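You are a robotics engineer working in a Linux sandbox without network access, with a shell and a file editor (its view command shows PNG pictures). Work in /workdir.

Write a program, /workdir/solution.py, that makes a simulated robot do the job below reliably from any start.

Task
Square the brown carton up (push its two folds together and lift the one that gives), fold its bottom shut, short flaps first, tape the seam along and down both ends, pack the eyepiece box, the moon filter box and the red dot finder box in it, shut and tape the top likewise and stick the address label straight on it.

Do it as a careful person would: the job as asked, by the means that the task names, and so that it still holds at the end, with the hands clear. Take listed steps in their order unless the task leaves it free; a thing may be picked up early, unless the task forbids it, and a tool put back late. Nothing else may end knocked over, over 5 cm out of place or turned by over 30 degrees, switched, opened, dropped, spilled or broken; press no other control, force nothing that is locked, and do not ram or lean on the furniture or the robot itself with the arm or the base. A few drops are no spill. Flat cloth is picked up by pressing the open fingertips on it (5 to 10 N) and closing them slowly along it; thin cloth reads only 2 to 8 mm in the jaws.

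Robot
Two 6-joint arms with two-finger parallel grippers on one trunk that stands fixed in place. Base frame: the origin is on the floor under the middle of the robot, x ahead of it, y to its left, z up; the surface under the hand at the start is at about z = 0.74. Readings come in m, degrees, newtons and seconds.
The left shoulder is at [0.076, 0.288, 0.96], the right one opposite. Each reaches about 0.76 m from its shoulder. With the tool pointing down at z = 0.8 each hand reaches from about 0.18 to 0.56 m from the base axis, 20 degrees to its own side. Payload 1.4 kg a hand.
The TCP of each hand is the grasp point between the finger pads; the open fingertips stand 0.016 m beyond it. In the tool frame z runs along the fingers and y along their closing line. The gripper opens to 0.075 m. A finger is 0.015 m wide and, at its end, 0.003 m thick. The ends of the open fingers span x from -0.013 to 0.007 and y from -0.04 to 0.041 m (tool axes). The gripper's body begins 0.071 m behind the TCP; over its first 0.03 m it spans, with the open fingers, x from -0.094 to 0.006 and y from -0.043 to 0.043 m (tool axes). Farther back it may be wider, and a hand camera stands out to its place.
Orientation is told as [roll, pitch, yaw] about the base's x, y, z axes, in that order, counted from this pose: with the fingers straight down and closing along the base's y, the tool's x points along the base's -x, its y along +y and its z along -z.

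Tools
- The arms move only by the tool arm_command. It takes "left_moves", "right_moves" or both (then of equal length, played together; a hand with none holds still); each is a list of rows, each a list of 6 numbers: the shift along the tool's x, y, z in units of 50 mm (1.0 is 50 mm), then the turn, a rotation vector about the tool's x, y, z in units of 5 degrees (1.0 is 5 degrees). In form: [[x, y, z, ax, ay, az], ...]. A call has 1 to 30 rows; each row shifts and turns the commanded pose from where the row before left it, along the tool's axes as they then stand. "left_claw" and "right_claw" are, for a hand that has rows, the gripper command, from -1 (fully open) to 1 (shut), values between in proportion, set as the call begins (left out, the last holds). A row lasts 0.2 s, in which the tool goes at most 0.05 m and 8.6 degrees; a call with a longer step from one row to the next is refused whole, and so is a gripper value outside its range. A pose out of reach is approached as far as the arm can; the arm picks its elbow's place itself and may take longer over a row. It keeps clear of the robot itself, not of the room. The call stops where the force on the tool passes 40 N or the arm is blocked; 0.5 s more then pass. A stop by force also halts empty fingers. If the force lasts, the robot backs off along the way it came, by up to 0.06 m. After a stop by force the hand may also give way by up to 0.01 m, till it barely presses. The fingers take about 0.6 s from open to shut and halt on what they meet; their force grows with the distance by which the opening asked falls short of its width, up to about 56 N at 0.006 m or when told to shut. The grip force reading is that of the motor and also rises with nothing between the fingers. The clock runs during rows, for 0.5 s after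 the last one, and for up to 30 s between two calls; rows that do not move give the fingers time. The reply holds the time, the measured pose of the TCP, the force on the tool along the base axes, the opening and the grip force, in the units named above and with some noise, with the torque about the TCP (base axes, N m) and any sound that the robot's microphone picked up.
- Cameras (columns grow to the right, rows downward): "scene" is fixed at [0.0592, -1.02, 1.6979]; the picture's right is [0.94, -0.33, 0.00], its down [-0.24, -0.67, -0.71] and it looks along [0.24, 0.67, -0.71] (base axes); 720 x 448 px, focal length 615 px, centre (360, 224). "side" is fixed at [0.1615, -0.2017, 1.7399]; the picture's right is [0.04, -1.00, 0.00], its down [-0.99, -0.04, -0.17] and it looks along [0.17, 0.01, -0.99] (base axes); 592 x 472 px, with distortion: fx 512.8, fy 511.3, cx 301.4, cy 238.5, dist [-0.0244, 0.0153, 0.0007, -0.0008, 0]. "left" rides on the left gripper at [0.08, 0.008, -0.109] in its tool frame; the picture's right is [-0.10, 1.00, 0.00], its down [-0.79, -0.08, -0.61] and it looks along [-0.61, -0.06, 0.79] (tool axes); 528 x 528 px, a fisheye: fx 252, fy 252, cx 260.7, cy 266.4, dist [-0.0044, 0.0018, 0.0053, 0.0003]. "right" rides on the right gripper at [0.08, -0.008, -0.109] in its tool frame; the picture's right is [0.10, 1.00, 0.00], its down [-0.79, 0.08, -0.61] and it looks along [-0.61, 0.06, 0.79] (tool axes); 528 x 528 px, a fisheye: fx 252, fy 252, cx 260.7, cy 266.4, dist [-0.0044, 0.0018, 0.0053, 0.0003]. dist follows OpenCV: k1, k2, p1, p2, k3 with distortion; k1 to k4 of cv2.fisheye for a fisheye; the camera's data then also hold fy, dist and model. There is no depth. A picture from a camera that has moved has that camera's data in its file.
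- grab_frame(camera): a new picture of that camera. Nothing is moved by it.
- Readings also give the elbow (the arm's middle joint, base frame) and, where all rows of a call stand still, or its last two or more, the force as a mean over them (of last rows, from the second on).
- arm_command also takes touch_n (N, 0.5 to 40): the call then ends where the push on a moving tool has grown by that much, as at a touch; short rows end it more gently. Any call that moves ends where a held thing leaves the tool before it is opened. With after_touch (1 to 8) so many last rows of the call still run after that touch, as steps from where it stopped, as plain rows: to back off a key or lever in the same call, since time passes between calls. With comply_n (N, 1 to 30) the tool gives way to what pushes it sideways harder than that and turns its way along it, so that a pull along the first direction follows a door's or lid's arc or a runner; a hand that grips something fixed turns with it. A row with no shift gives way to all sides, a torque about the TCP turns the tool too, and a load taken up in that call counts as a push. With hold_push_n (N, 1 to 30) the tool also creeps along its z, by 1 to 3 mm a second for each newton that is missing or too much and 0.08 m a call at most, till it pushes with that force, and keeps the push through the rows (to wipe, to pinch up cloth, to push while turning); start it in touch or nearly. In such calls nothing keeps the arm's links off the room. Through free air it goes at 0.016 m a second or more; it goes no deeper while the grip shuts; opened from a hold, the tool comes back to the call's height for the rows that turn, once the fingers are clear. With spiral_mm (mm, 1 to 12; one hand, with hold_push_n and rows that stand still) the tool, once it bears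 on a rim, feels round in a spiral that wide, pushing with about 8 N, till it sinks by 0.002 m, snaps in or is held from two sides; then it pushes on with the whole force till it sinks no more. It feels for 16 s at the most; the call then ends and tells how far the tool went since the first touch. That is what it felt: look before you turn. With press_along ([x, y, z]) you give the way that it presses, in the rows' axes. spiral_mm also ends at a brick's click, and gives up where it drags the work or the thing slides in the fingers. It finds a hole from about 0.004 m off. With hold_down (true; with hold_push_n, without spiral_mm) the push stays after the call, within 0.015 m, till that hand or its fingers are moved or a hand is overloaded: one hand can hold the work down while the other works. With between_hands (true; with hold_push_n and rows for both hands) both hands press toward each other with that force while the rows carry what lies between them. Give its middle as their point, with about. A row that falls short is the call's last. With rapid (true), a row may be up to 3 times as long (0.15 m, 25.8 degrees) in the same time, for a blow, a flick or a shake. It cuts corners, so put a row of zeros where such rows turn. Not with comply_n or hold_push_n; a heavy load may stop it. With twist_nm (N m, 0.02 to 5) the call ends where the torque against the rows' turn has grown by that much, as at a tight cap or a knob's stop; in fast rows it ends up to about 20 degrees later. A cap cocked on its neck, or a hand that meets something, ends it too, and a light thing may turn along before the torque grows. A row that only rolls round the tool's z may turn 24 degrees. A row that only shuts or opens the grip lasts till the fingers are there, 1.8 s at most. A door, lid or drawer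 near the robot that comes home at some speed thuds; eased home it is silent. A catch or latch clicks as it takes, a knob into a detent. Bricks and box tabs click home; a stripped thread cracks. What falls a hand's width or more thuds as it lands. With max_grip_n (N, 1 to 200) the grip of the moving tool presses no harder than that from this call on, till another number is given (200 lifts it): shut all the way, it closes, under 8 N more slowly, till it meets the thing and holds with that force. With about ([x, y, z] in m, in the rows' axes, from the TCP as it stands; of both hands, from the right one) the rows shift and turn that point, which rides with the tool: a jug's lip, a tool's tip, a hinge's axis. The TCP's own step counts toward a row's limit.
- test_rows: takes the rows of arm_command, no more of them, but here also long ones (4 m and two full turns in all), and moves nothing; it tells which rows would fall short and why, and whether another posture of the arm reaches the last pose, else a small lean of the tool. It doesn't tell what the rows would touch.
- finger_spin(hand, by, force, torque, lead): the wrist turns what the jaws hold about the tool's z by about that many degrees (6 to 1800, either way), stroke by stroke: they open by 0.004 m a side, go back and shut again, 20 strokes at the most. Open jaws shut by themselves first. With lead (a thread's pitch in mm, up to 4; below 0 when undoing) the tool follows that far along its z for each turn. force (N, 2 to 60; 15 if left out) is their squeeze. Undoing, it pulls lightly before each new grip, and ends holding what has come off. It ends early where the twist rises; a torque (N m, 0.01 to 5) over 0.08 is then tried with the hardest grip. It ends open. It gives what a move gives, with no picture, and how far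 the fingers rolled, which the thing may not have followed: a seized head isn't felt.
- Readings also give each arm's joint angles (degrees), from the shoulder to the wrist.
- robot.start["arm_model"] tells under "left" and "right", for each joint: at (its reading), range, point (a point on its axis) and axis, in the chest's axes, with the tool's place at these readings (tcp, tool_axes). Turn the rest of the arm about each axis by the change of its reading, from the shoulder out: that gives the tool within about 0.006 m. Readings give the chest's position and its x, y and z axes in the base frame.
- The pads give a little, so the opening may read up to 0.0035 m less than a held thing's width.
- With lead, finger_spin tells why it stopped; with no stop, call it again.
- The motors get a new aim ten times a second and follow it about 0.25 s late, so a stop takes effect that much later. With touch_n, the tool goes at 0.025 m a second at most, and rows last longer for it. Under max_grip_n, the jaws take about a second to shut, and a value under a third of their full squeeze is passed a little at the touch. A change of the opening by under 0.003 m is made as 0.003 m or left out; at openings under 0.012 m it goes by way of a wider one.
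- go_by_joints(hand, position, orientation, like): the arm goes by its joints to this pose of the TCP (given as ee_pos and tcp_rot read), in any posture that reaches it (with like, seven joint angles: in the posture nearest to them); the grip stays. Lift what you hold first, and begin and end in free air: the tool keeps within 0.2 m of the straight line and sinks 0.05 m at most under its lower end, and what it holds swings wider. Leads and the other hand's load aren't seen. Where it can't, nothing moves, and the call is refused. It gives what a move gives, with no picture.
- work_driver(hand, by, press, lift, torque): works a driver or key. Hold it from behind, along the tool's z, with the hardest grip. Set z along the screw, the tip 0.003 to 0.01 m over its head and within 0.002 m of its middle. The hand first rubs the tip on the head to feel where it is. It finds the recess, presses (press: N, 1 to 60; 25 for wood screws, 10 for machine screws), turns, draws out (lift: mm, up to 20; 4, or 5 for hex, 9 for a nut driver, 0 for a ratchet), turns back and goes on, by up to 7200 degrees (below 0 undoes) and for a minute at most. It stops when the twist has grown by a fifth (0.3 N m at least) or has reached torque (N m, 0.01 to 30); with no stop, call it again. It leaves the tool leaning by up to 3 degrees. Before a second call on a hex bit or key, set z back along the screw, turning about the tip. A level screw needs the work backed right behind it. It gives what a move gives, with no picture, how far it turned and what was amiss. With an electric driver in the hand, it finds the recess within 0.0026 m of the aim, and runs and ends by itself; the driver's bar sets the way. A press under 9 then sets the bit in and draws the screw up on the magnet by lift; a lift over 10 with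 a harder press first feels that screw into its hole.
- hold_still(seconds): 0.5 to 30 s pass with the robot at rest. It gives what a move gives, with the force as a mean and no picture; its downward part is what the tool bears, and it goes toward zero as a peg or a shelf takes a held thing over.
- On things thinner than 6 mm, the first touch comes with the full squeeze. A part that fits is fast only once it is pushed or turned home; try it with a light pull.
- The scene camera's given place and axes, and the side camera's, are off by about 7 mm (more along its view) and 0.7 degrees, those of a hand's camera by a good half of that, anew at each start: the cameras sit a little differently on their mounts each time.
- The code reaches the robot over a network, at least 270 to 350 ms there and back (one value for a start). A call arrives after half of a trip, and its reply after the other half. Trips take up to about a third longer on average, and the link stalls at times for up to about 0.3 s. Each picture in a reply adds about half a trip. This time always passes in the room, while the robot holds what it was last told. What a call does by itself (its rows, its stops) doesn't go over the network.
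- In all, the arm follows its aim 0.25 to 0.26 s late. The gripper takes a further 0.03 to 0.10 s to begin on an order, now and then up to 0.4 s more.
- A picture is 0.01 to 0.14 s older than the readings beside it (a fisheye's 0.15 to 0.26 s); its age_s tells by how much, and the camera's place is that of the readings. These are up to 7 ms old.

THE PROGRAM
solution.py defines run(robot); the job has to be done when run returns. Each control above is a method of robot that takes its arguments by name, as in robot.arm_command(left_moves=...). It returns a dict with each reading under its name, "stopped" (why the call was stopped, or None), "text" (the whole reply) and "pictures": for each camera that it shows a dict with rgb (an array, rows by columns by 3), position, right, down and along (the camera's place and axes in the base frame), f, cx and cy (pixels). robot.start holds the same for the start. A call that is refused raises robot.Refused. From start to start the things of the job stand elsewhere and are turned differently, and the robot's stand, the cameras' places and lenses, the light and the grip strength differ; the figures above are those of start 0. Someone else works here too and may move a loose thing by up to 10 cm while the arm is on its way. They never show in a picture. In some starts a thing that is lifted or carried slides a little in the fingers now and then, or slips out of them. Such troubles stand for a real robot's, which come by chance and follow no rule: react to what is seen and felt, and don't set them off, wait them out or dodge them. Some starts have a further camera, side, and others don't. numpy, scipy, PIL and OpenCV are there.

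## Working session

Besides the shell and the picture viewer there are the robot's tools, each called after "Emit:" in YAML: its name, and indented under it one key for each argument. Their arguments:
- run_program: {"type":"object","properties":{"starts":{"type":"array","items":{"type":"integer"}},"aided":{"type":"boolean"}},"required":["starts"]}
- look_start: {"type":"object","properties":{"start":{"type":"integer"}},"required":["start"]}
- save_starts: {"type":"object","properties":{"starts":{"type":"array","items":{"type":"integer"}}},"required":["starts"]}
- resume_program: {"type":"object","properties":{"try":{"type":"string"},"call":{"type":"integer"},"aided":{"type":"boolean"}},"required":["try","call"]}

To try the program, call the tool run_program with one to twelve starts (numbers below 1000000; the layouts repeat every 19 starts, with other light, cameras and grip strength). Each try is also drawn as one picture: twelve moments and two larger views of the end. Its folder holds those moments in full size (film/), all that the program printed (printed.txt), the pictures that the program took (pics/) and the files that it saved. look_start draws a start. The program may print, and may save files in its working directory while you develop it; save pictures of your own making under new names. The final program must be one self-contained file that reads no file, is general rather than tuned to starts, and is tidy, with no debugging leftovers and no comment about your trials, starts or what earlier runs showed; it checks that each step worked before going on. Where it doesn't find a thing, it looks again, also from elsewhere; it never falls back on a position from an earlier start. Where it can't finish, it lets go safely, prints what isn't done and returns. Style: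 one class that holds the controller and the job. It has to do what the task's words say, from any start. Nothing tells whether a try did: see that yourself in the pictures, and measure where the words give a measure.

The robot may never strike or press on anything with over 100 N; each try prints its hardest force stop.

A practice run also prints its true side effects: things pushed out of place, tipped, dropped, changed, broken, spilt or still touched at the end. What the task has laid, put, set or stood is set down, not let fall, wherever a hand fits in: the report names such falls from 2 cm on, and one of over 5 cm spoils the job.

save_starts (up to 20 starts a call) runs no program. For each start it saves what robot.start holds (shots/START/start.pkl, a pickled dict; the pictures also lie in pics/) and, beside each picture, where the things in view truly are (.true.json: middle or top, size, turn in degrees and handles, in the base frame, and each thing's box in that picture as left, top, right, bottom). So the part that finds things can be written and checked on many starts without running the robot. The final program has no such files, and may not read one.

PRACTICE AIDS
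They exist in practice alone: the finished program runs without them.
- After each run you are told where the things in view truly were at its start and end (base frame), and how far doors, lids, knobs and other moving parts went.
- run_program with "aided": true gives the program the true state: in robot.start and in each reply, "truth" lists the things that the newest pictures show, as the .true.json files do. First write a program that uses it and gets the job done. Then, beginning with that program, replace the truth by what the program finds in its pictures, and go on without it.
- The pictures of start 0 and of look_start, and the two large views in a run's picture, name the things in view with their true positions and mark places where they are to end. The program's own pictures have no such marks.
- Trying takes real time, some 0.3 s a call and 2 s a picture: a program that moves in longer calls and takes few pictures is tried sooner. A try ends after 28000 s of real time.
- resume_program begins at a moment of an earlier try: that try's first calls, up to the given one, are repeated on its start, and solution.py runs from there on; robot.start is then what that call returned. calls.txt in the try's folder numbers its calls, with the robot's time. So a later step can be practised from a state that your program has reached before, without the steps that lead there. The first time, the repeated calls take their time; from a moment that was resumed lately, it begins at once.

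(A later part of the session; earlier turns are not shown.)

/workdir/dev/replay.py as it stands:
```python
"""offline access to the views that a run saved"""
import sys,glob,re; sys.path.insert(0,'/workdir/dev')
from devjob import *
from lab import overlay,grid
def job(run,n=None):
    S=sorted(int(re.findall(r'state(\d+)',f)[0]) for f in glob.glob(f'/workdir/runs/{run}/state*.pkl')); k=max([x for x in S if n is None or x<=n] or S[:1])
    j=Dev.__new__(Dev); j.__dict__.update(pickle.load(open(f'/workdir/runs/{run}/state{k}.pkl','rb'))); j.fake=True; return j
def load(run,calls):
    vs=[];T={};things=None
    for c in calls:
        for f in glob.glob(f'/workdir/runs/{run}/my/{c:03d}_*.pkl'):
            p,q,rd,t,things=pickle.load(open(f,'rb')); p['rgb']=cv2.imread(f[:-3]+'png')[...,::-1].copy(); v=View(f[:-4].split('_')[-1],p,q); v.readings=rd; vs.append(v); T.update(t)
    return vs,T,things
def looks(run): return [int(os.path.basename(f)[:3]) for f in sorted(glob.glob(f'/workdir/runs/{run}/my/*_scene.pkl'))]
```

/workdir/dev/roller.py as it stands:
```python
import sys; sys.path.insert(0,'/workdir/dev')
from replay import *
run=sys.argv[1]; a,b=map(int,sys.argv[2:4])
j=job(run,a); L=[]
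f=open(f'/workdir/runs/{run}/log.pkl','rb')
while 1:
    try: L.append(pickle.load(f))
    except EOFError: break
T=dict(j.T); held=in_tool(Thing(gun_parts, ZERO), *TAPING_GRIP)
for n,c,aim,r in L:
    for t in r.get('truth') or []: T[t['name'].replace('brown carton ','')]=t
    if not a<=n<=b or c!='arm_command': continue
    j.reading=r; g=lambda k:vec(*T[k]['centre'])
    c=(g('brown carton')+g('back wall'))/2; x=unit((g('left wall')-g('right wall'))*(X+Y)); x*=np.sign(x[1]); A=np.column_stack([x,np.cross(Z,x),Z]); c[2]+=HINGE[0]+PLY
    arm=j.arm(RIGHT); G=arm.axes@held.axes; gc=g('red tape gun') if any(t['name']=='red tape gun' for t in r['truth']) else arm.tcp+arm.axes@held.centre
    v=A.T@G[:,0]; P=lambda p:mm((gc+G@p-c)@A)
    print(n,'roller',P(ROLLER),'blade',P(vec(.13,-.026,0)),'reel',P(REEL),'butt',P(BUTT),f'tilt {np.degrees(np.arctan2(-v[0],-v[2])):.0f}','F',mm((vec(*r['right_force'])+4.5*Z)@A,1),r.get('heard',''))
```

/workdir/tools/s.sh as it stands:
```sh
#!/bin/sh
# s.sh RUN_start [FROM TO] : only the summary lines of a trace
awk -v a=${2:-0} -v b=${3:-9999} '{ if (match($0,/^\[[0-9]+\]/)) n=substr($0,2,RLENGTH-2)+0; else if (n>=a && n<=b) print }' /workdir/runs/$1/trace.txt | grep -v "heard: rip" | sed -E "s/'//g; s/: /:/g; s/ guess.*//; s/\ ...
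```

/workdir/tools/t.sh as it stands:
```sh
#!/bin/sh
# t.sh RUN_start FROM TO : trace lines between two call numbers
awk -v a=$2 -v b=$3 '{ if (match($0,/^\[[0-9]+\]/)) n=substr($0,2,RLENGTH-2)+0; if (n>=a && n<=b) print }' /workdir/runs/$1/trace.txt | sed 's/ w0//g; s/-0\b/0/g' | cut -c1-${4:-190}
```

```bash
cd /workdir; tools/t.sh 075_start121 210 243 200; python dev/roller.py 075_start121 227 243
```

```text
[211] 545 travel |l 408,-103,1003 e1,-1,-5 F-1,1,-1 w72 |r 597,-312,1128 e4,-6,-38 F2,-1,-4 w22 held 0,-2,-5 hd -1,-5,-7 
[212] 547 settle |l 408,-102,1003 e1,0,-5 F0,-1,0 w72 |r 598,-305,1051 e-5,-1,-21 F0,0,-2 w22 held -1,-1,-5 hd -1,-3,-7 G=599,-319,1000,123,91
[213] 549 settle |l 410,-106,1014 e0,3,5 F-3,3,-3 w72 |r 598,-308,1046 e-5,0,-22 F0,0,-3 w22 held -1,2,-4 hd -1,0,-5 G=598,-319,995,125,91
[214] 550 settle |l 410,-106,1003 e1,2,-6 F2,-1,1 w72 |r 598,-307,1045 e-5,0,-23 F-1,0,-4 w22 held -1,0,-5 hd -2,-2,-7 
[215] 553 lay_ta |l 405,-103,940 e15,-18,44 F-1,2,9 w71 |r 598,-307,1044 e-5,0,-23 F0,0,-4 w22 held -1,0,-5 hd -1,-2,-7 G=599,-319,993,125,91 fB=85 bB=87 rB=90
[216] 556 lay_ta |l 403,-102,934 e38,-47,85 F0,1,19 w47 |r 598,-307,1044 e-5,0,-24 F0,-1,-3 w22 held -1,1,-5 hd -1,-3,-7 fB=90 bB=90
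[217] 560 roll |l 402,-101,934 e37,-45,85 F-2,1,19 w46 |r 579,-292,1040 e39,-49,-2 F6,-7,-3 w22 held -3,-5,-8 hd -3,-5,-9 C=398,-205,867,-48,90 G=580,-309,990,128,91
[218] 562 roll |l 398,-96,935 e33,-41,85 F-3,1,20 w46 |r 583,-284,1065 e37,-44,-19 F4,-6,-5 w22 held -2,-5,-7 hd -2,-5,-8 C=395,-201,869,-48,89 G=583,-300,1014,129,91 fT=-1
     > heard: rip
[219] 563 roll |l 395,-94,935 e31,-39,86 F-3,1,21 w46 |r 581,-283,1085 e36,-41,-23 F4,-5,-6 w22 held -2,-5,-7 hd -2,-5,-9 C=393,-199,870,-48,89 G=581,-299,1034,129,90 bT=4
     > heard: rip
[220] 565 roll |l 402,-101,934 e38,-45,85 F-1,1,16 w46 |r 585,-288,1094 e4,-8,-32 F0,-1,-6 w22 held -1,-3,-6 hd -1,-3,-7 C=399,-205,867,-48,90 G=586,-303,1043,127,91 bT=2
[221] 567 roll_o |l 403,-102,934 e39,-46,85 F-1,0,18 w46 |r 568,-268,1112 e3,-3,-31 F3,-1,-3 w22 held -1,-2,-6 hd -1,-3,-7 G=568,-283,1060,129,91
[222] 570 roll |l 403,-102,934 e39,-46,85 F-1,0,17 w46 |r 568,-265,1107 e6,-3,14 F2,-1,4 w22 held -3,0,-6 hd -3,-2,-8 G=567,-278,1058,129,91
     > heard: rip
[223] 572 roll |l 403,-102,934 e39,-46,85 F-1,0,18 w46 |r 522,-221,1115 e6,-2,15 F3,0,4 w22 held -2,0,-6 hd -3,-2,-8 G=524,-238,1067,129,90
     > heard: rip
[224] 575 lay_ta |l 407,-105,1022 e-1,2,5 F-3,4,-2 w46 |r 522,-221,1115 e5,-2,15 F3,0,4 w22 held -2,0,-6 hd -3,-2,-8 
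[225] 577 travel |l 381,-96,1117 e1,1,0 F1,0,1 w46 |r 522,-221,1115 e5,-2,15 F1,-1,5 w22 held -2,0,-6 hd -3,-2,-8 
  lineup 227 sc51,28 seen 20,-12,1 turn 0,0,1 true 5,7,5
  227 lay_ta l0.9/t63a95c141
[228] 582 travel |l 481,-19,1008 e2,1,8 F-2,0,0 |r 521,-220,1115 e5,-2,15 F1,-1,4 w22 held -2,-1,-6 hd -3,-2,-7 
[229] 585 roll |l 481,-18,1008 e3,2,7 F-1,0,0 |r 444,-133,1122 e10,-1,34 F2,0,5 w22 held -2,-1,-6 hd -2,-1,-6 G=457,-161,1080,-46,90
     > heard: rip, rip
[230] 588 roll |l 481,-18,1008 e3,2,7 F-1,1,0 |r 388,-67,1112 e9,-1,31 F2,0,4 w22 held -1,0,-5 hd -2,1,-6 G=408,-102,1078,-47,90
     > heard: rip
[231] 590 roll |l 481,-18,1008 e3,2,7 F-1,1,0 |r 343,-15,1094 e8,-4,27 F0,-1,3 w22 held 0,1,-6 hd -1,2,-7 G=366,-55,1069,-48,91
     > heard: rip
[232] 592 settle |l 443,-50,1006 e1,2,-3 F3,-1,0 |r 343,-15,1094 e8,-4,27 F1,-1,3 w22 held -1,1,-6 hd -1,2,-7 
[233] 595 lay_ta |l 439,-44,929 e37,-32,86 F0,1,15 |r 343,-14,1094 e8,-4,26 F-1,-1,5 w22 held -1,1,-6 hd -1,2,-7 
[234] 596 roll |l 438,-45,929 e36,-32,86 F0,1,15 |r 335,-8,1092 e4,-4,8 F0,-3,0 w22 held -1,2,-6 hd -1,3,-6 C=398,-207,866,-48,90 G=357,-48,1067,-48,90
[235] 598 roll |l 438,-45,929 e36,-32,86 F0,0,14 |r 328,-1,1091 e4,-6,7 F-1,-2,0 w22 held -1,1,-5 hd -1,3,-6 G=351,-41,1067,-49,90
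     > heard: rip
[236] 599 roll |l 438,-45,929 e36,-33,86 F0,1,15 |r 320,14,1083 e2,-2,-1 F0,0,-3 w22 held 0,4,-5 hd 0,5,-6 G=341,-25,1055,-50,89
  edge 236 bias -8,-2,-2
[237] 601 roll |l 438,-45,929 e36,-33,86 F0,0,15 |r 306,32,1057 e-3,2,-20 F0,1,-2 w22 held 0,4,-5 hd -1,5,-6 G=331,-8,1034,-47,91
[238] 603 roll |l 442,-47,929 e40,-35,86 F1,-2,11 |r 307,15,1042 e-14,28,-19 F-3,4,-4 w22 held -4,5,-5 hd -3,5,-7 C=439,-215,866,-35,90 G=328,-25,1024,-51,87 bT=0
     > heard: rip
[239] 606 roll |l 445,-47,929 e43,-35,86 F1,-2,13 |r 317,15,988 e-14,17,-12 F-5,3,-2 w22 held -2,3,-5 hd -2,5,-7 C=467,-214,866,-26,90 G=338,-28,972,-54,86
[240] 610 lay_ta |l 445,-47,929 e43,-35,86 F0,-1,15 |r 374,-20,1057 e-21,19,-44 F-6,3,-2 w22 held -1,7,-6 hd -1,6,-6 G=386,-49,1017,-50,89
     > heard: snap
[241] 612 lay_ta |l 445,-47,929 e43,-35,86 F1,0,14 |r 330,33,1049 e-5,-4,-37 F-1,-1,-5 w22 held 1,4,-6 hd 1,4,-5 G=349,-4,1016,-49,90
[242] 615 lay_ta |l 479,-19,1010 e0,2,3 F-3,0,-2 |r 330,33,1049 e-5,-4,-37 F0,-2,-4 w22 held 1,4,-6 hd 1,4,-5 
  242 put rinf/t10a178c0
[243] 625 travel |l 480,-19,1010 e0,2,3 F-2,0,0 |r 494,-541,830 e-12,-5,-12 F-4,3,-5 w22 held -2,2,-1 hd -3,1,0 G=508,-492,834,56,0
228 roller -43,6,10 blade -68,6,19 reel -112,5,110 butt -100,4,287 tilt -5 F -1,-1,8 
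229 roller 13,4,10 blade -8,4,27 reel -21,4,127 butt 46,4,292 tilt 13 F -1,-1,10 rip, rip
230 roller 49,0,10 blade 33,0,31 reel 47,1,131 butt 156,1,272 tilt 29 F -1,-2,9 rip
231 roller 80,0,8 blade 69,1,33 reel 104,1,127 butt 241,1,242 tilt 41 F -1,1,8 rip
232 roller 81,-0,8 blade 70,-0,33 reel 105,0,127 butt 241,-0,242 tilt 41 F -1,-0,8 
233 roller 82,-1,9 blade 71,-1,34 reel 106,-0,128 butt 242,-1,243 tilt 41 F 0,1,9 
234 roller 88,3,9 blade 78,3,33 reel 116,2,127 butt 255,-0,238 tilt 43 F -2,1,5 
235 roller 98,3,9 blade 88,3,33 reel 125,2,127 butt 264,-2,238 tilt 43 F -1,2,5 rip
236 roller 123,1,-6 blade 112,1,18 reel 145,-2,113 butt 279,-7,231 tilt 40 F 0,0,1 
237 roller 124,-8,-19 blade 117,-8,7 reel 162,-7,97 butt 310,-6,195 tilt 48 F 1,-0,2 
238 roller 126,13,-23 blade 120,13,3 reel 169,-5,89 butt 316,-52,177 tilt 50 F 5,-2,0 rip
239 roller 128,10,-73 blade 123,11,-47 reel 169,-18,38 butt 307,-93,121 tilt 50 F 6,-1,2 
240 roller 138,-32,-53 blade 122,-25,-33 reel 125,-27,67 butt 212,-64,218 tilt 22 F 6,-0,2 snap
241 roller 161,-45,-49 blade 150,-40,-25 reel 173,-50,72 butt 287,-98,200 tilt 33 F -0,2,-0 
242 roller 162,-45,-49 blade 150,-40,-25 reel 173,-49,72 butt 288,-97,200 tilt 33 F -0,1,1 
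243 roller -225,176,-88 blade -199,184,-88 reel -151,272,-87 butt -154,450,-85 tilt 85 F 5,-1,-0 
```

```bash
cd /workdir; tools/t.sh 075_start121 316 333 200; tools/s.sh 075_start118 110 500 150
```

```text
[317] 795 travel |l 491,-43,1007 e2,1,8 F0,2,0 |r 510,-252,1118 e6,-1,22 F2,-1,5 w22 held 0,-1,-5 hd -1,-3,-7 
[318] 798 roll |l 491,-43,1007 e2,1,8 F1,0,0 |r 449,-155,1123 e11,-1,38 F1,-1,4 w22 held 0,-1,-5 hd 0,-1,-6 G=461,-184,1080,-49,91
     > heard: rip, rip
[319] 800 roll |l 491,-43,1007 e2,2,8 F0,0,2 |r 398,-83,1113 e8,-1,31 F1,0,3 w22 held 1,-1,-4 hd 1,0,-6 G=417,-120,1078,-51,92
     > heard: rip
[320] 802 roll |l 491,-43,1006 e2,1,7 F-1,0,0 |r 356,-26,1095 e5,-4,26 F0,-2,4 w22 held 1,0,-5 hd 2,1,-6 C=393,-221,868,-54,90 G=377,-68,1069,-52,92
     > heard: rip
[321] 804 settle |l 454,-71,1002 e3,2,-6 F4,-1,-1 |r 356,-26,1095 e4,-4,26 F0,-1,5 w22 held 1,0,-5 hd 2,1,-6 
[322] 807 lay_ta |l 446,-65,927 e34,-28,93 F1,1,14 |r 356,-26,1094 e4,-4,26 F1,-1,5 w22 held 2,0,-5 hd 1,1,-6 C=395,-224,866,-54,90
[323] 809 roll |l 446,-65,927 e34,-28,93 F0,0,14 |r 351,-19,1093 e3,-5,9 F0,-1,1 w22 held 1,0,-5 hd 1,2,-6 G=372,-62,1067,-53,91
[324] 810 roll |l 446,-65,927 e34,-28,93 F0,1,14 |r 346,-11,1092 e3,-8,9 F0,-2,2 w22 held 2,0,-6 hd 2,2,-6 G=366,-55,1067,-54,91 bT=0
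     > heard: rip
[325] 812 roll |l 446,-65,927 e34,-28,93 F-1,2,13 |r 342,-1,1091 e3,-9,8 F0,0,2 w22 held 2,1,-5 hd 2,3,-6 G=362,-45,1066,-55,91
[326] 813 roll |l 446,-65,927 e34,-28,93 F1,0,14 |r 333,14,1065 e-1,-4,-19 F0,0,-4 w22 held 2,2,-5 hd 3,4,-6 G=351,-29,1036,-58,87
  edge 326 bias 3,-9,-4
[327] 815 roll |l 446,-65,927 e34,-28,93 F0,0,14 |r 328,33,1053 e-3,-2,-21 F0,0,-3 w22 held 2,2,-5 hd 2,3,-6 G=350,-11,1031,-53,91
[328] 817 roll |l 450,-66,927 e38,-29,94 F2,-2,12 |r 329,12,1038 e-10,22,-18 F-2,3,-5 w22 held -1,4,-5 hd 0,5,-7 C=454,-235,869,-34,90 G=347,-33,1021,-58,88
     > heard: rip
[329] 820 roll |l 453,-66,927 e41,-29,94 F3,-1,13 |r 340,10,981 e-11,9,-14 F-4,3,-3 w22 held 1,3,-5 hd 0,3,-6 C=487,-232,869,-23,90 G=357,-38,966,-61,86
[330] 824 lay_ta |l 455,-64,926 e43,-27,93 F1,-1,12 |r 402,-45,1042 e-9,-5,-51 F-2,-1,-5 w22 held 3,4,-5 hd 2,4,-6 C=598,-151,877,25,90 G=412,-82,1003,-63,87 bT=6
     > heard: snap
[331] 826 lay_ta |l 449,-65,925 e36,-28,92 F0,0,13 |r 354,29,1044 e-3,-12,-38 F-2,-3,-6 w22 held 4,2,-5 hd 4,3,-5 C=591,-152,881,25,90 G=372,-12,1011,-55,90
[332] 829 lay_ta |l 491,-45,1009 e0,1,2 F-3,2,-2 |r 353,32,1046 e-4,-9,-36 F0,-2,-4 w22 held 3,2,-5 hd 4,3,-6 C=545,-203,866,1,90 G=371,-9,1013,-54,90 bT=2
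  332 put rinf/t10a-179c0
[333] 837 travel |l 491,-45,1009 e1,1,3 F-2,0,0 |r 493,-544,830 e-8,-5,-13 F-3,2,-4 w22 held 0,2,0 hd 0,1,1 G=508,-494,832,56,1
 track 131 sc59 at 404,-129,866 y129 err 1,2,0 y0.3 W87/87 fl 39,88,0,91 {lB:88, bB:44, rB:91}
 let go at 131
 track 136 sc60 at 404,-129,866 y129 err 1,2,0 y0.2 W87/87 fl 41,88,-0,90 {lB:88, bB:44, rB:91}
 136 bend r2.4/t27a-110c137 l0.3/t36a113c-151
 track 152 sc52 at 408,-130,866 y129 err 1,-3,0 y-0.1 W86/87 fl 40,86,47,88 {lB:90, fB:47, bB:44, rB:91}
== 152 4 t=362 
 find 155 gun sc55 at 455,-452,769 y-1 err -5,-12,0 y-0.7
 155 park l0.6/t18a150c-134
 156 take r2.2/t0a-180c180
 stayed True 162 gun sc62 at 455,-452,769 y-1 err -5,-12,0 y-0.7 aim 2,9 y0
 167 put rinf/t0a-177c180
 find 177 gun sc61 at 444,-446,769 y75 err -2,-0,0 y-0.3
 177 park l0.1/t18a180c-134
 178 take r2.4/t10a-180c-0
 stayed True 182 gun sc73 at 444,-446,769 y75 err -2,-0,0 y-0.3 aim 1,-5 y-0
 186 lay_ta r1.3/t10a178c-0 l0.9/t36a129c129
 lineup 192 sc61,46 seen 12,-3,0 turn -0,0,-0 true -1,1,-1
 192 lay_ta l0.9/t36a129c129
 lineup 209 sc57,37 seen -15,-8,-2 turn -0,0,-0 true -3,-7,1
 209 lay_ta l0.6/t54a101c164
 edge 219 bias 3,-4,-1
 > heard:snap
 225 put rinf/t10a178c-0
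 track 235 sc21,59 at 449,-125,866 y152 err -1,-2,0 y-0.7 W88/87 fl 89,90,70,90 {lB:90, fB:90, bB:90, rB:91}
 taped 78,72,72,67,75,67,70,73,3,0
 let go at 235
 > right hand out of reach, approached as far as the arm can:row 3 (row 3:joint 4 at its end (1 is at the shoulder); short by 0.007 m and 0.0 degrees)
 > right hand out of reach, approached as far as the arm can:row 1 (row 1:joint 4 at its end (1 is at the shoulder); short by 0.009 m and 1.0 degrees)
 track 243 sc57 at 450,-123,866 y153 err -0,-0,0 y0.0 W87/87 fl 88,90,90,90 {lB:90, fB:90, bB:90, rB:91}
 track 247 sc62 at 449,-123,866 y153 err -1,-0,0 y-0.5 W88/87 fl 88,90,90,90 {lB:90, fB:90, bB:90, rB:91}
 taped 81,75,71,70,67,66,69,74,0,1
 swing to 400,-150,866 y129
 247 swing l0.7/t45a141c-133 r3.5/t72a-99c158
 track 261 sc60 at 403,-152,866 y129 err -1,-2,0 y-0.7 W88/87 fl 89,90,90,90 {lB:90, fB:90, bB:90, rB:91}
 find 264 gun sc54 at 440,-449,769 y74 err -4,-4,0 y-1.2
 264 park l0.6/t18a150c-91
 265 take r6.5/t10a-180c-0
 stayed True 269 gun sc76 at 440,-449,769 y74 err -4,-4,0 y-1.2 aim 3,0 y0
 273 lay_ta r7.2/t10a180c0 l1.6/t36a129c129
 lineup 280 sc52,31 seen 38,3,0 turn 2,-0,1 true -24,-184,36
 280 lay_ta l1.6/t36a129c129
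 let go at 292
 293 put rinf/t10a180c0
 track 293 sc at 403,-152,866 y129 err -2,-7,0 y-0.7 W88/87 fl 90,90,90,90 {lB:90, fB:90, bB:90, rB:91}
 let go at 293
 294 put rinf/t10a180c0
 > stopped in row 19 (right hand):the held thing left the tool; the commanded pose is now the measured one
 track 301 sc63 at 403,-150,866 y128 err -1,-2,0 y-0.1 W88/87 fl 89,90,89,90 {lB:90, fB:90, bB:90, rB:91}
 track 305 sc58 at 403,-150,866 y128 err -1,-2,0 y-0.0 W88/87 fl 89,90,80,90 {lB:90, fB:90, bB:90, rB:91}
 taped 64,65,71,72,64,65,69,24,0,5
UNFIN no look 308 face
 find 311 gun sc58 at 501,-483,769 y80 err -4,-10,0 y-1.1
 311 park l0.5/t36a-137c110
 312 take r4.7/t0a-180c180
 stayed True 318 gun sc57 at 501,-483,769 y80 err -4,-10,0 y-1.1 aim 2,13 y2
 322 put rinf/t0a25c-180
 find 333 gun sc62 at 443,-453,769 y75 err -1,1,0 y0.5
 333 park l0.2/t27a-150c93
 334 take r8.4/t10a-180c-0
 stayed True 340 gun sc71 at 443,-453,769 y75 err -1,1,0 y0.5 aim -0,-6 y-1
 344 lay_ta r7.3/t10a177c-0 l6.6/t30a128c128
 lineup 351 sc56,47 seen -10,-1,2 turn -0,1,-1 true -0,4,0
 351 lay_ta l6.6/t30a128c128
 lineup 368 sc53,26 seen 6,-5,-1 turn -0,-1,0 true 1,12,2
 368 lay_ta l1.1/t63a85c96
 edge 378 bias 1,-5,0
 > heard:snap
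 384 put rinf/t10a177c-0
 track 396 sc36,61 at 449,-172,866 y140 err -2,-2,0 y-0.7 W88/87 fl 89,90,89,90 {lB:90, fB:90, bB:90, rB:91}
 taped 81,78,70,66,69,60,62,56,0,0
 let go at 396
 > right hand out of reach, approached as far as the arm can:row 2 (row 2:joint 4 at its end (1 is at the shoulder); short by 0.005 m and 0.0 degrees)
 > right hand out of reach, approached as far as the arm can:row 1 (row 1:joint 4 at its end (1 is at the shoulder); short by 0.008 m and 1.0 degrees)
 track 404 sc60 at 450,-172,866 y141 err -1,-2,0 y-0.4 W88/87 fl 89,90,89,90 {lB:90, fB:90, bB:90, rB:91}
 track 408 sc57 at 449,-171,866 y141 err -2,-2,0 y-0.4 W88/87 fl 79,90,76,90 {lB:90, fB:90, bB:90, rB:91}
 taped 80,81,82,75,75,61,57,37,5,0
 find 411 gun sc52 at 448,-442,769 y74 err -3,-0,0 y-0.6
 411 park l0.6/t27a-150c177
 412 take r12.5/t10a-180c-0
 stayed True 418 gun sc73 at 448,-442,769 y74 err -3,-0,0 y-0.6 aim 1,-3 y-1
 422 lay_ta r13.4/t10a178c0 l5.9/t36a141c141
 lineup 429 sc53,51 seen 6,-4,-1 turn 2,-0,-1 true -3,2,0
 429 lay_ta l5.9/t36a141c141
 lineup 446 sc57,45 seen 11,3,4 turn -2,1,-1 true -0,7,1
 446 lay_ta l0.7/t45a103c-176
 edge 456 bias 6,-16,2
 > heard:snap
 462 put rinf/t10a178c0
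 track 473 sc57 at 458,-169,866 y143 err -2,-1,0 y-1.2 W88/87 fl 89,90,77,90 {lB:90, fB:90, bB:90, rB:90}
 taped 84,80,75,78,82,64,60,67,62,63
== 473 5 t=1173 
 swing to 400,-150,866 y129
 473 swing l0.7/t45a141c-144 r4.0/t72a-109c152
 track 489 sc58 at 404,-152,866 y129 err -0,-1,0 y-1.0 W88/87 fl 88,90,90,90 {lB:90, fB:90, bB:90, rB:90}
 let go at 489
 track 494 sc55 at 404,-151,866 y129 err -1,-1,0 y-0.7 W88/87 fl 88,90,90,90 {lB:90, fB:90, bB:90, rB:90}
 swing to 490,-160,818 y-80
 494 swing l1.4/t54a135c179 r1.8/t45a-90c69
```

```bash
cd /workdir; grep -n "holding(0" /tmp/src_*/e_strokes.py | cut -c1-220; cat /tmp/p3.py; cat /tmp/p4.py
```

```text
/tmp/src_066/e_strokes.py:260:    ready = holding(0.065, -0.1, 0)[0]
/tmp/src_066/e_strokes.py:263:             Reach(hands[LEFT].set(0.072), holding(0.055, 0, 15, None), leaning(level[:, 1], range(-60, 61, 6), level @ BOTH_WAYS),
/tmp/src_066/e_strokes.py:269:             Reach(hands[LEFT].set(0), [ready] * 3 + holding(0.065, -0.05, 13), ANY)])
/tmp/src_067/e_strokes.py:260:    ready = holding(0.065, -0.1, 0)[0]
/tmp/src_067/e_strokes.py:263:             Reach(hands[LEFT].set(0.072), holding(0.055, 0, 15, None), leaning(level[:, 1], range(-60, 61, 6), level @ BOTH_WAYS),
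/tmp/src_067/e_strokes.py:269:             Reach(hands[LEFT].set(0), [ready] * 3 + holding(0.065, -0.05, 13), ANY)])
/tmp/src_070/e_strokes.py:260:    ready = holding(0.065, -0.1, 0)[0]
/tmp/src_070/e_strokes.py:263:             Reach(hands[LEFT].set(0.072), holding(0.055, 0, 15, None), leaning(level[:, 1], range(-60, 61, 6), level @ BOTH_WAYS),
/tmp/src_070/e_strokes.py:269:             Reach(hands[LEFT].set(0), [ready] * 3 + holding(0.065, -0.05, 13), ANY)])
/tmp/src_071/e_strokes.py:261:    ready = holding(0.065, -0.1, 0)[0]
/tmp/src_071/e_strokes.py:264:             Reach(hands[LEFT].set(0.072), holding(0.055, 0, 14, None), leaning(level[:, 1], range(-60, 61, 6), level @ BOTH_WAYS),
/tmp/src_071/e_strokes.py:270:             Reach(hands[LEFT].set(0), [ready] * 3 + holding(0.065, -0.05, 16), ANY)])
/tmp/src_074/e_strokes.py:265:    ready = holding(0.065, -0.1, 0)[0]
/tmp/src_074/e_strokes.py:269:             Reach(hands[LEFT].set(0.072), holding(0.055, 0, 14, None), leaning(level[:, 1], range(-60, 61, 6), level @ BOTH_WAYS),
/tmp/src_074/e_strokes.py:274:             Reach(hands[LEFT].set(0), [ready] * 3 + holding(0.065, -0.05, 16), ANY)])
/tmp/src_075/e_strokes.py:267:    ready = holding(0.078, -0.1, 0)[0]
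/tmp/src_075/e_strokes.py:271:             Reach(hands[LEFT].set(0.072), holding(0.055, 0, 14, way=None), leaning(level[:, 1], range(-60, 61, 6), level @ BOTH_WAYS),
/tmp/src_075/e_strokes.py:276:             Reach(hands[LEFT].set(0), [ready] * 3 + holding(0.078, -0.055, 12.5, 2.5), ANY)])
import sys; sys.path.insert(0,'/workdir/dev')
from replay import *
def recs(f):
    with open(f,'rb') as h:
        while True:
            try: yield pickle.load(h)
            except EOFError: return
cal=Calibration(); H={h:Hand(h,cal,0) for h in HANDS}
held=in_tool(Thing(gun_parts, ZERO), *TAPING_GRIP); G=H[RIGHT].set(HANDLE,held)
def nm(hand,i):
    n=len(hand.tool); b=len(hand_spheres(hand.name,0))
    if i<52: return 'fing'
    if i<68: return 'body'
    if i<71: return 'motor'
    if i<b: return 'cam'
    if i<n: return 'gun'+mm((hand.tool[i,:3]-held.centre)@held.axes)
    return (['head']*2+['wrist']*2+['fore%d'%k for k in range(7)]+['elb']*2+['up']*6+['base']*2)[i-n]
def gap(a,qa,b,qb):
    (A,ra),(B,rb)=a.spheres(qa),b.spheres(qb); D=norm(A[:,None]-B)-ra[:,None]-rb; i,k=np.unravel_index(D.argmin(),D.shape); return D.min(),nm(a,i),nm(b,k)

for f in sorted(glob.glob('/workdir/runs/07[1-4]*/log.pkl')):
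    prev=None; last=-9; lo=[]
    for n,control,aim,r in recs(f):
        if control!='arm_command': continue
        q={}
        for h in HANDS:
            axes=Rotation.from_euler("xyz", r[f"{h}_tcp_rot"], degrees=True).as_matrix() @ TOOL_DOWN
            q[h]=inverse(h,vec(*r[f"{h}_ee_pos"]),axes)
        w=r['right_grip_width']; R=G if .018<w<.026 else H[RIGHT].set(w); L=H[LEFT].set(r['left_grip_width'])
        moved=[h for h in HANDS if prev is None or np.abs(prev[h]-aim[h]).max()>1e-9]; prev=aim
        meet='meet the other' in r['text']
        if len(moved)==1:
            use={h:aim[h] if h in moved else q[h] for h in HANDS}
            g=gap(L,use[LEFT],R,use[RIGHT]); g0=gap(L,use[LEFT],H[RIGHT].set(w),use[RIGHT]); g2=gap(L,aim[LEFT],R,aim[RIGHT])
            if meet and n>last+3: print(f.split('/')[3],n,moved,'MEET',mm(g[0]),g[1:],'no gun',mm(g0[0]),g0[1:],'cmd',mm(g2[0]),g2[1:])
            elif n>last+8: lo.append((g,n,moved[0][0]))
        if meet: last=n
    if lo: print('     ok min',[(mm(g[0]),g[1],g[2],n,m) for g,n,m in sorted(lo)[:2]])
import sys; sys.path.insert(0,'/workdir/dev')
from dryrun import *
for n in map(int,sys.argv[1].split(',')):
    j=Dev(Fake(n)); j.survey(); t=time.process_time(); o=f'{n} edge {mm(j.things["table"].centre[0])}'
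    for h in (STANDING,RESTING):
        if h==RESTING: [j.things.pop(g) for g in GOODS]
        c=j.station(h); B=j.boxes('carton'); T=taping(j.hands,c); [plan(w,B) for w in T]
        f=[min(plan(folding(j.hands,cc,nm,fl),B) for nm in HANDS) for cc,fl in ((c,LEFT_END),(flaps_at(c,[LEFT_END],50),RIGHT_END),(flaps_at(c,ENDS,90),FAR))]
        o+=f' | {mm(c.centre[:2])} y{c.yaw:.0f} room {mm(j.room(c,"carton"))} in {mm(j.inside_edge(c,.11,.08))} tape {mm([r.cost for w in T for r in w],1)} fold {mm(f,1)} over {plan(overfolding(j.hands,flaps_at(c,ENDS,55)),B):.0f}'
    print(o,round(time.process_time()-t),flush=True)
```

```bash
cd /workdir; for s in 117 119 123 124; do echo == $s; grep -A8 "  edge " runs/075_start$s/trace.txt | grep -o "C=[-0-9,]*" | tr '\n' ' '; grep "taped" runs/075_start$s/trace.txt; grep -B1 "taped" runs/075_start$s/trace.txt | grep -o "guess.*"; done; tools/t.sh 075_start118 280 295 220
```

```text
== 117
C=314,-188,866,-42,90   taped 70,72,64,56,58,56,60,67,61,69
  taped 73,74,73,68,74,71,78,47,49,44
guess 8,-4,0 y5
guess 0,-1,0 y-1
== 119
C=468,-11,792,-36,90   taped 81,70,70,63,53,54,51,57,51,56
  taped 60,65,73,74,71,70,68,64,65,65
guess -1,2,0 y-0
guess 4,-3,0 y2
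== 123
C=376,-189,866,-37,90   taped 84,82,87,76,74,58,53,66,60,59
  taped 70,63,58,59,71,72,72,69,66,61
guess 9,-3,0 y5
guess -0,-1,0 y-0
== 124
C=369,-207,866,-37,90   taped 76,81,79,74,71,64,46,65,65,65
  taped 83,81,78,72,60,51,52,54,49,52
guess 3,6,0 y4
guess 0,-0,0 y-0
[281] 765 travel |l 360,-98,1004 e1,-1,-5 F2,-3,1 w71 |r 548,-314,1127 e-4,-3,-34 F-1,0,-5 w21 held -25,-6,90 hd 14,-2,30 
[282] 767 settle |l 360,-98,1003 e1,-1,-5 F1,-2,2 w71 |r 548,-311,1043 e-8,-1,-28 F0,1,-4 w21 held -24,-7,90 hd 14,-3,30 G=624,-268,995,47,133
[283] 768 settle |l 359,-98,1008 e0,1,-6 F0,0,-1 w71 |r 549,-311,1042 e-9,-1,-31 F0,0,-3 w21 held -24,-7,90 hd 14,-4,30 G=626,-269,995,46,133
[284] 772 lay_ta |l 345,-82,929 e4,-6,32 F0,4,13 w71 |r 549,-311,1042 e-9,0,-31 F0,-1,-3 w21 held -24,-7,90 hd 14,-3,29 
[285] 774 lay_ta |l 344,-84,926 e26,-38,70 F-2,2,18 w47 |r 549,-311,1042 e-9,0,-31 F0,1,-3 w21 held -24,-7,90 hd 15,-3,30 C=347,-196,866,-50,90 bT=1
[286] 778 roll |l 344,-84,926 e26,-38,69 F-2,3,16 w47 |r 496,-254,1014 e2,-7,-31 F2,0,-4 w21 held -25,-7,91 hd 14,-3,31 G=553,-194,959,72,122
[287] 780 roll |l 344,-84,926 e26,-38,69 F-1,3,17 w47 |r 513,-240,1052 e-5,-4,-28 F-3,1,-5 w21 held -26,-7,91 hd 14,-3,31 G=572,-178,1000,71,125
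[288] 782 roll |l 344,-84,926 e26,-38,69 F-2,3,17 w47 |r 517,-237,1072 e-1,-4,-40 F-1,0,-5 w21 held -25,-7,90 hd 14,-3,31 G=575,-176,1018,71,124
[289] 784 roll |l 344,-84,926 e26,-38,69 F-2,3,17 w47 |r 546,-269,1086 e-6,0,-43 F-2,0,-6 w21 held -24,-5,92 hd 16,-1,32 G=619,-221,1036,52,131
[290] 787 roll_o |l 344,-84,926 e26,-38,69 F-3,2,17 w47 |r 515,-250,1107 e0,-3,-39 F2,-1,-2 w21 held -24,-6,90 hd 15,-3,30 G=589,-206,1058,48,132
[291] 789 roll |l 344,-84,926 e26,-38,69 F-2,2,17 w47 |r 504,-246,1073 e-7,-3,-26 F-1,0,-4 w21 held -24,-7,90 hd 15,-3,30 G=573,-204,1016,53,126
[292] 792 roll |l 344,-85,926 e26,-38,69 F-2,2,16 w47 |r 466,-195,1062 e-7,-4,-39 F1,-1,-4 w21 held -23,-7,90 hd 15,-2,31 G=535,-157,1001,48,124
  let go at 292
[293] 794 let_go |l 336,-77,976 e1,1,-9 F-1,1,-2 w46 |r 449,-209,1094 e-6,-3,-47 F1,0,-4 w21 held -22,-6,91 hd 16,-1,32 C=344,-191,866,-50,90 G=516,-171,1029,50,122
  293 put rinf/t10a180c0
  track 293 sc at 403,-152,866 y129 err -2,-7,0 y0.7 W88/87 fl 90,90,90,90 {'lB': 90, 'fB': 90, 'bB': 90, 'rB': 91} guess 0,0,0 y0
  let go at 293
[294] 799 let_go |l 329,-69,1027 e2,1,-8 F-1,1,-2 w46 |r 432,-223,1127 e-5,-3,-42 F1,1,-3 w21 held -22,-5,91 hd 16,-1,31 G=496,-185,1060,51,120
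  294 put rinf/t10a180c0
[295] 804 travel |l 329,-69,1027 e2,0,-7 F0,0,-1 w46 |r 446,-496,837 e4,-1,4 F1,-1,0 held -28,66,72 hd -25,77,69 C=342,-193,866,-52,90 G=505,-473,769,81,0
     > stopped in row 19 (right hand): the held thing left the tool; the commanded pose is now the measured one
```

```bash
cd /workdir; tools/t.sh 075_start118 264 281 220; tools/t.sh 075_start118 235 243 220; ls runs/075_start118/my | tr '\n' ' ' | cut -c1-1500
```

```text
[265] 732 travel |l 330,259,1029 e1,-3,-5 F2,1,0 |r 315,-535,847 e1,2,3 F0,0,0 
  265 take r6.5/t10a-180c0
[266] 736 travel |l 330,260,1030 e1,-2,-4 F1,0,-1 |r 445,-503,824 e-2,0,3 F-2,1,1 w56 
[267] 737 settle |l 330,260,1030 e1,-2,-4 F0,-1,-1 |r 446,-502,825 e-1,2,3 F-2,1,0 w56 
  stayed True 269 gun sc76 at 440,-449,769 y74 err -4,-4,0 y-1.2 aim 3,0 y0
[270] 741 take |l 330,260,1030 e1,-2,-4 F0,0,-1 |r 445,-502,776 e2,-3,7 F-1,1,1 w56 
[271] 742 settle |l 330,260,1030 e1,-2,-4 F0,0,-1 |r 446,-502,763 e3,-2,6 F0,-2,0 w56 
[272] 745 grip |l 330,260,1031 e1,-2,-4 F0,-1,0 |r 445,-501,763 e2,-2,6 F-2,2,2 w22 held 3,-1,1 hd 4,-2,1 
[273] 748 take |l 330,260,1031 e1,-2,-3 F0,0,0 |r 446,-502,820 e-8,-7,-26 F2,-2,-6 w22 held 1,-1,3 hd 2,-1,2 G=444,-447,823,74,1
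  273 lay_ta r7.2/t10a180c0 l1.6/t36a129c129
[274] 753 travel |l 360,-98,1008 e-1,4,1 F-1,2,-2 w71 |r 540,-313,1124 e0,-6,-35 F2,-1,-3 w21 held -24,-7,90 hd 15,-3,30 G=617,-271,1077,46,134
[275] 754 settle |l 360,-99,1008 e-2,3,1 F-2,2,0 w71 |r 540,-313,1124 e0,-6,-35 F0,0,-4 w21 held -25,-7,90 hd 14,-3,30 
[276] 756 settle |l 360,-99,1008 e-2,3,1 F-1,2,-1 w71 |r 543,-312,1125 e-6,-3,-35 F-2,0,-4 w21 held -25,-7,89 hd 15,-3,29 G=619,-270,1079,46,134
[277] 757 settle |l 360,-99,1008 e-2,3,1 F-2,1,-1 w71 |r 547,-314,1127 e-4,-3,-35 F-2,2,-5 w21 held -25,-6,90 hd 15,-3,30 G=624,-271,1081,46,134
[278] 760 travel |l 441,-123,1123 e-3,1,3 F-1,1,-2 w71 |r 548,-314,1127 e-4,-2,-34 F-2,1,-4 w21 held -25,-6,90 hd 15,-3,29 
  lineup 280 sc52,31 seen 38,3,0 turn 2,0,1 true -24,-184,36
  280 lay_ta l1.6/t36a129c129
[281] 765 travel |l 360,-98,1004 e1,-1,-5 F2,-3,1 w71 |r 548,-314,1127 e-4,-3,-34 F-1,0,-5 w21 held -25,-6,90 hd 14,-2,30 
[236] 641 let_go |l 361,39,1140 e-2,-1,0 F-2,0,-4 |r 286,-353,1010 e3,4,-9 F0,0,-1 w56 
     > right hand out of reach, approached as far as the arm can: row 3 (row 3: joint 4 at its end (1 is at the shoulder); short by 0.007 m and 0.0 degrees)
[237] 643 let_go |l 364,40,1142 e1,0,1 F-3,0,-2 |r 285,-352,1012 e3,4,-8 F1,0,0 w56 
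     > right hand out of reach, approached as far as the arm can: row 1 (row 1: joint 4 at its end (1 is at the shoulder); short by 0.009 m and 1.0 degrees)
[238] 646 travel |l 457,20,1051 e-2,-1,0 F-2,1,-2 |r 329,-302,928 e-1,-4,2 F-1,0,1 w56 
  track 243 sc57 at 450,-123,866 y153 err 0,0,0 y0.0 W87/87 fl 88,90,90,90 {'lB': 90, 'fB': 90, 'bB': 90, 'rB': 91} guess 1,2,0 y1
002_left.pkl 002_left.png 003_right.pkl 003_right.png 005_left.pkl 005_left.png 006_right.pkl 006_right.png 008_left.pkl 008_left.png 009_right.pkl 009_right.png 011_left.pkl 011_left.png 012_right.pkl 012_right.png 014_left.pkl 014_left.png 015_right.pkl 015_right.png 016_scene.pkl 016_scene.png 021_left.pkl 021_left.png 022_right.pkl 022_right.png 023_scene.pkl 023_scene.png 033_left.pkl 033_left.png 034_right.pkl 034_right.png 035_scene.pkl 035_scene.png 043_left.pkl 043_left.png 044_right.pkl 044_right.png 045_scene.pkl 045_scene.png 060_left.pkl 060_left.png 061_right.pkl 061_right.png 062_scene.pkl 062_scene.png 076_left.pkl 076_left.png 077_right.pkl 077_right.png 078_scene.pkl 078_scene.png 092_left.pkl 092_left.png 093_right.pkl 093_right.png 094_scene.pkl 094_scene.png 110_left.pkl 110_left.png 111_right.pkl 111_right.png 112_scene.pkl 112_scene.png 129_left.pkl 129_left.png 130_right.pkl 130_right.png 131_scene.pkl 131_scene.png 134_left.pkl 134_left.png 135_right.pkl 135_right.png 136_scene.pkl 136_scene.png 150_left.pkl 150_left.png 151_right.pkl 151_right.png 152_scene.pkl 152_scene.png 154_right.pkl 154_right.png 155_scene.pkl 155_scene.png 161_right.pkl 161_right.png 162_scene.pkl 162_scene.png 176_right.pkl 176_right.png 177_scene.pkl 177_scene.png 181_right.pkl 181_right.png 182_scene.pkl 182_scene.png 191_left.pkl 191_left.png 192_scene.pkl 192_scene.png 208_left.pkl 208_left.png 209_scene.pkl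 209_scene.png 233_left.pkl 233_left.png 234_right.pkl 234_right.
```

```bash
cd /workdir; cat dev/replay.py; ls runs/075_start118/*.pkl | xargs -n1 basename | tr '\n' ' '; python - <<'E'
import cv2,numpy as np
d='/workdir/runs/075_start118/my/'
a=cv2.imread(d+'279_left.png'); b=cv2.imread(d+'280_scene.png'); c=cv2.imread(d+'269_scene.png')
b=cv2.resize(b,None,fx=528/448,fy=528/448); c=cv2.resize(c,None,fx=528/448,fy=528/448)
cv2.imwrite('/tmp/v.png',np.hstack([a,b[:,150:750],c[:,150:750]]))
E
```

```text
"""offline access to the views that a run saved"""
import sys,glob,re; sys.path.insert(0,'/workdir/dev')
from devjob import *
from lab import overlay,grid
def job(run,n=None):
    S=sorted(int(re.findall(r'state(\d+)',f)[0]) for f in glob.glob(f'/workdir/runs/{run}/state*.pkl')); k=max([x for x in S if n is None or x<=n] or S[:1])
    j=Dev.__new__(Dev); j.__dict__.update(pickle.load(open(f'/workdir/runs/{run}/state{k}.pkl','rb'))); j.fake=True; return j
def load(run,calls):
    vs=[];T={};things=None
    for c in calls:
        for f in glob.glob(f'/workdir/runs/{run}/my/{c:03d}_*.pkl'):
            p,q,rd,t,things=pickle.load(open(f,'rb')); p['rgb']=cv2.imread(f[:-3]+'png')[...,::-1].copy(); v=View(f[:-4].split('_')[-1],p,q); v.readings=rd; vs.append(v); T.update(t)
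    return vs,T,things
def looks(run): return [int(os.path.basename(f)[:3]) for f in sorted(glob.glob(f'/workdir/runs/{run}/my/*_scene.pkl'))]
log.pkl state112.pkl state131.pkl state136.pkl state152.pkl state155.pkl state16.pkl state177.pkl state189.pkl state206.pkl state23.pkl state235.pkl state243.pkl state247.pkl state261.pkl state264.pkl state277.pkl state293.pkl state301.pkl state305.pkl state311.pkl state333.pkl state348.pkl state35.pkl state365.pkl state396.pkl state404.pkl state408.pkl state411.pkl state426.pkl state443.pkl state45.pkl state473.pkl state489.pkl state494.pkl state514.pkl state528.pkl state531.pkl state553.pkl state556.pkl state579.pkl state582.pkl state605.pkl state62.pkl state620.pkl state636.pkl state653.pkl state668.pkl state689.pkl state705.pkl state708.pkl state723.pkl state739.pkl state770.pkl state773.pkl state78.pkl state793.pkl state797.pkl state810.pkl state826.pkl state830.pkl state831.pkl state94.pkl 
```

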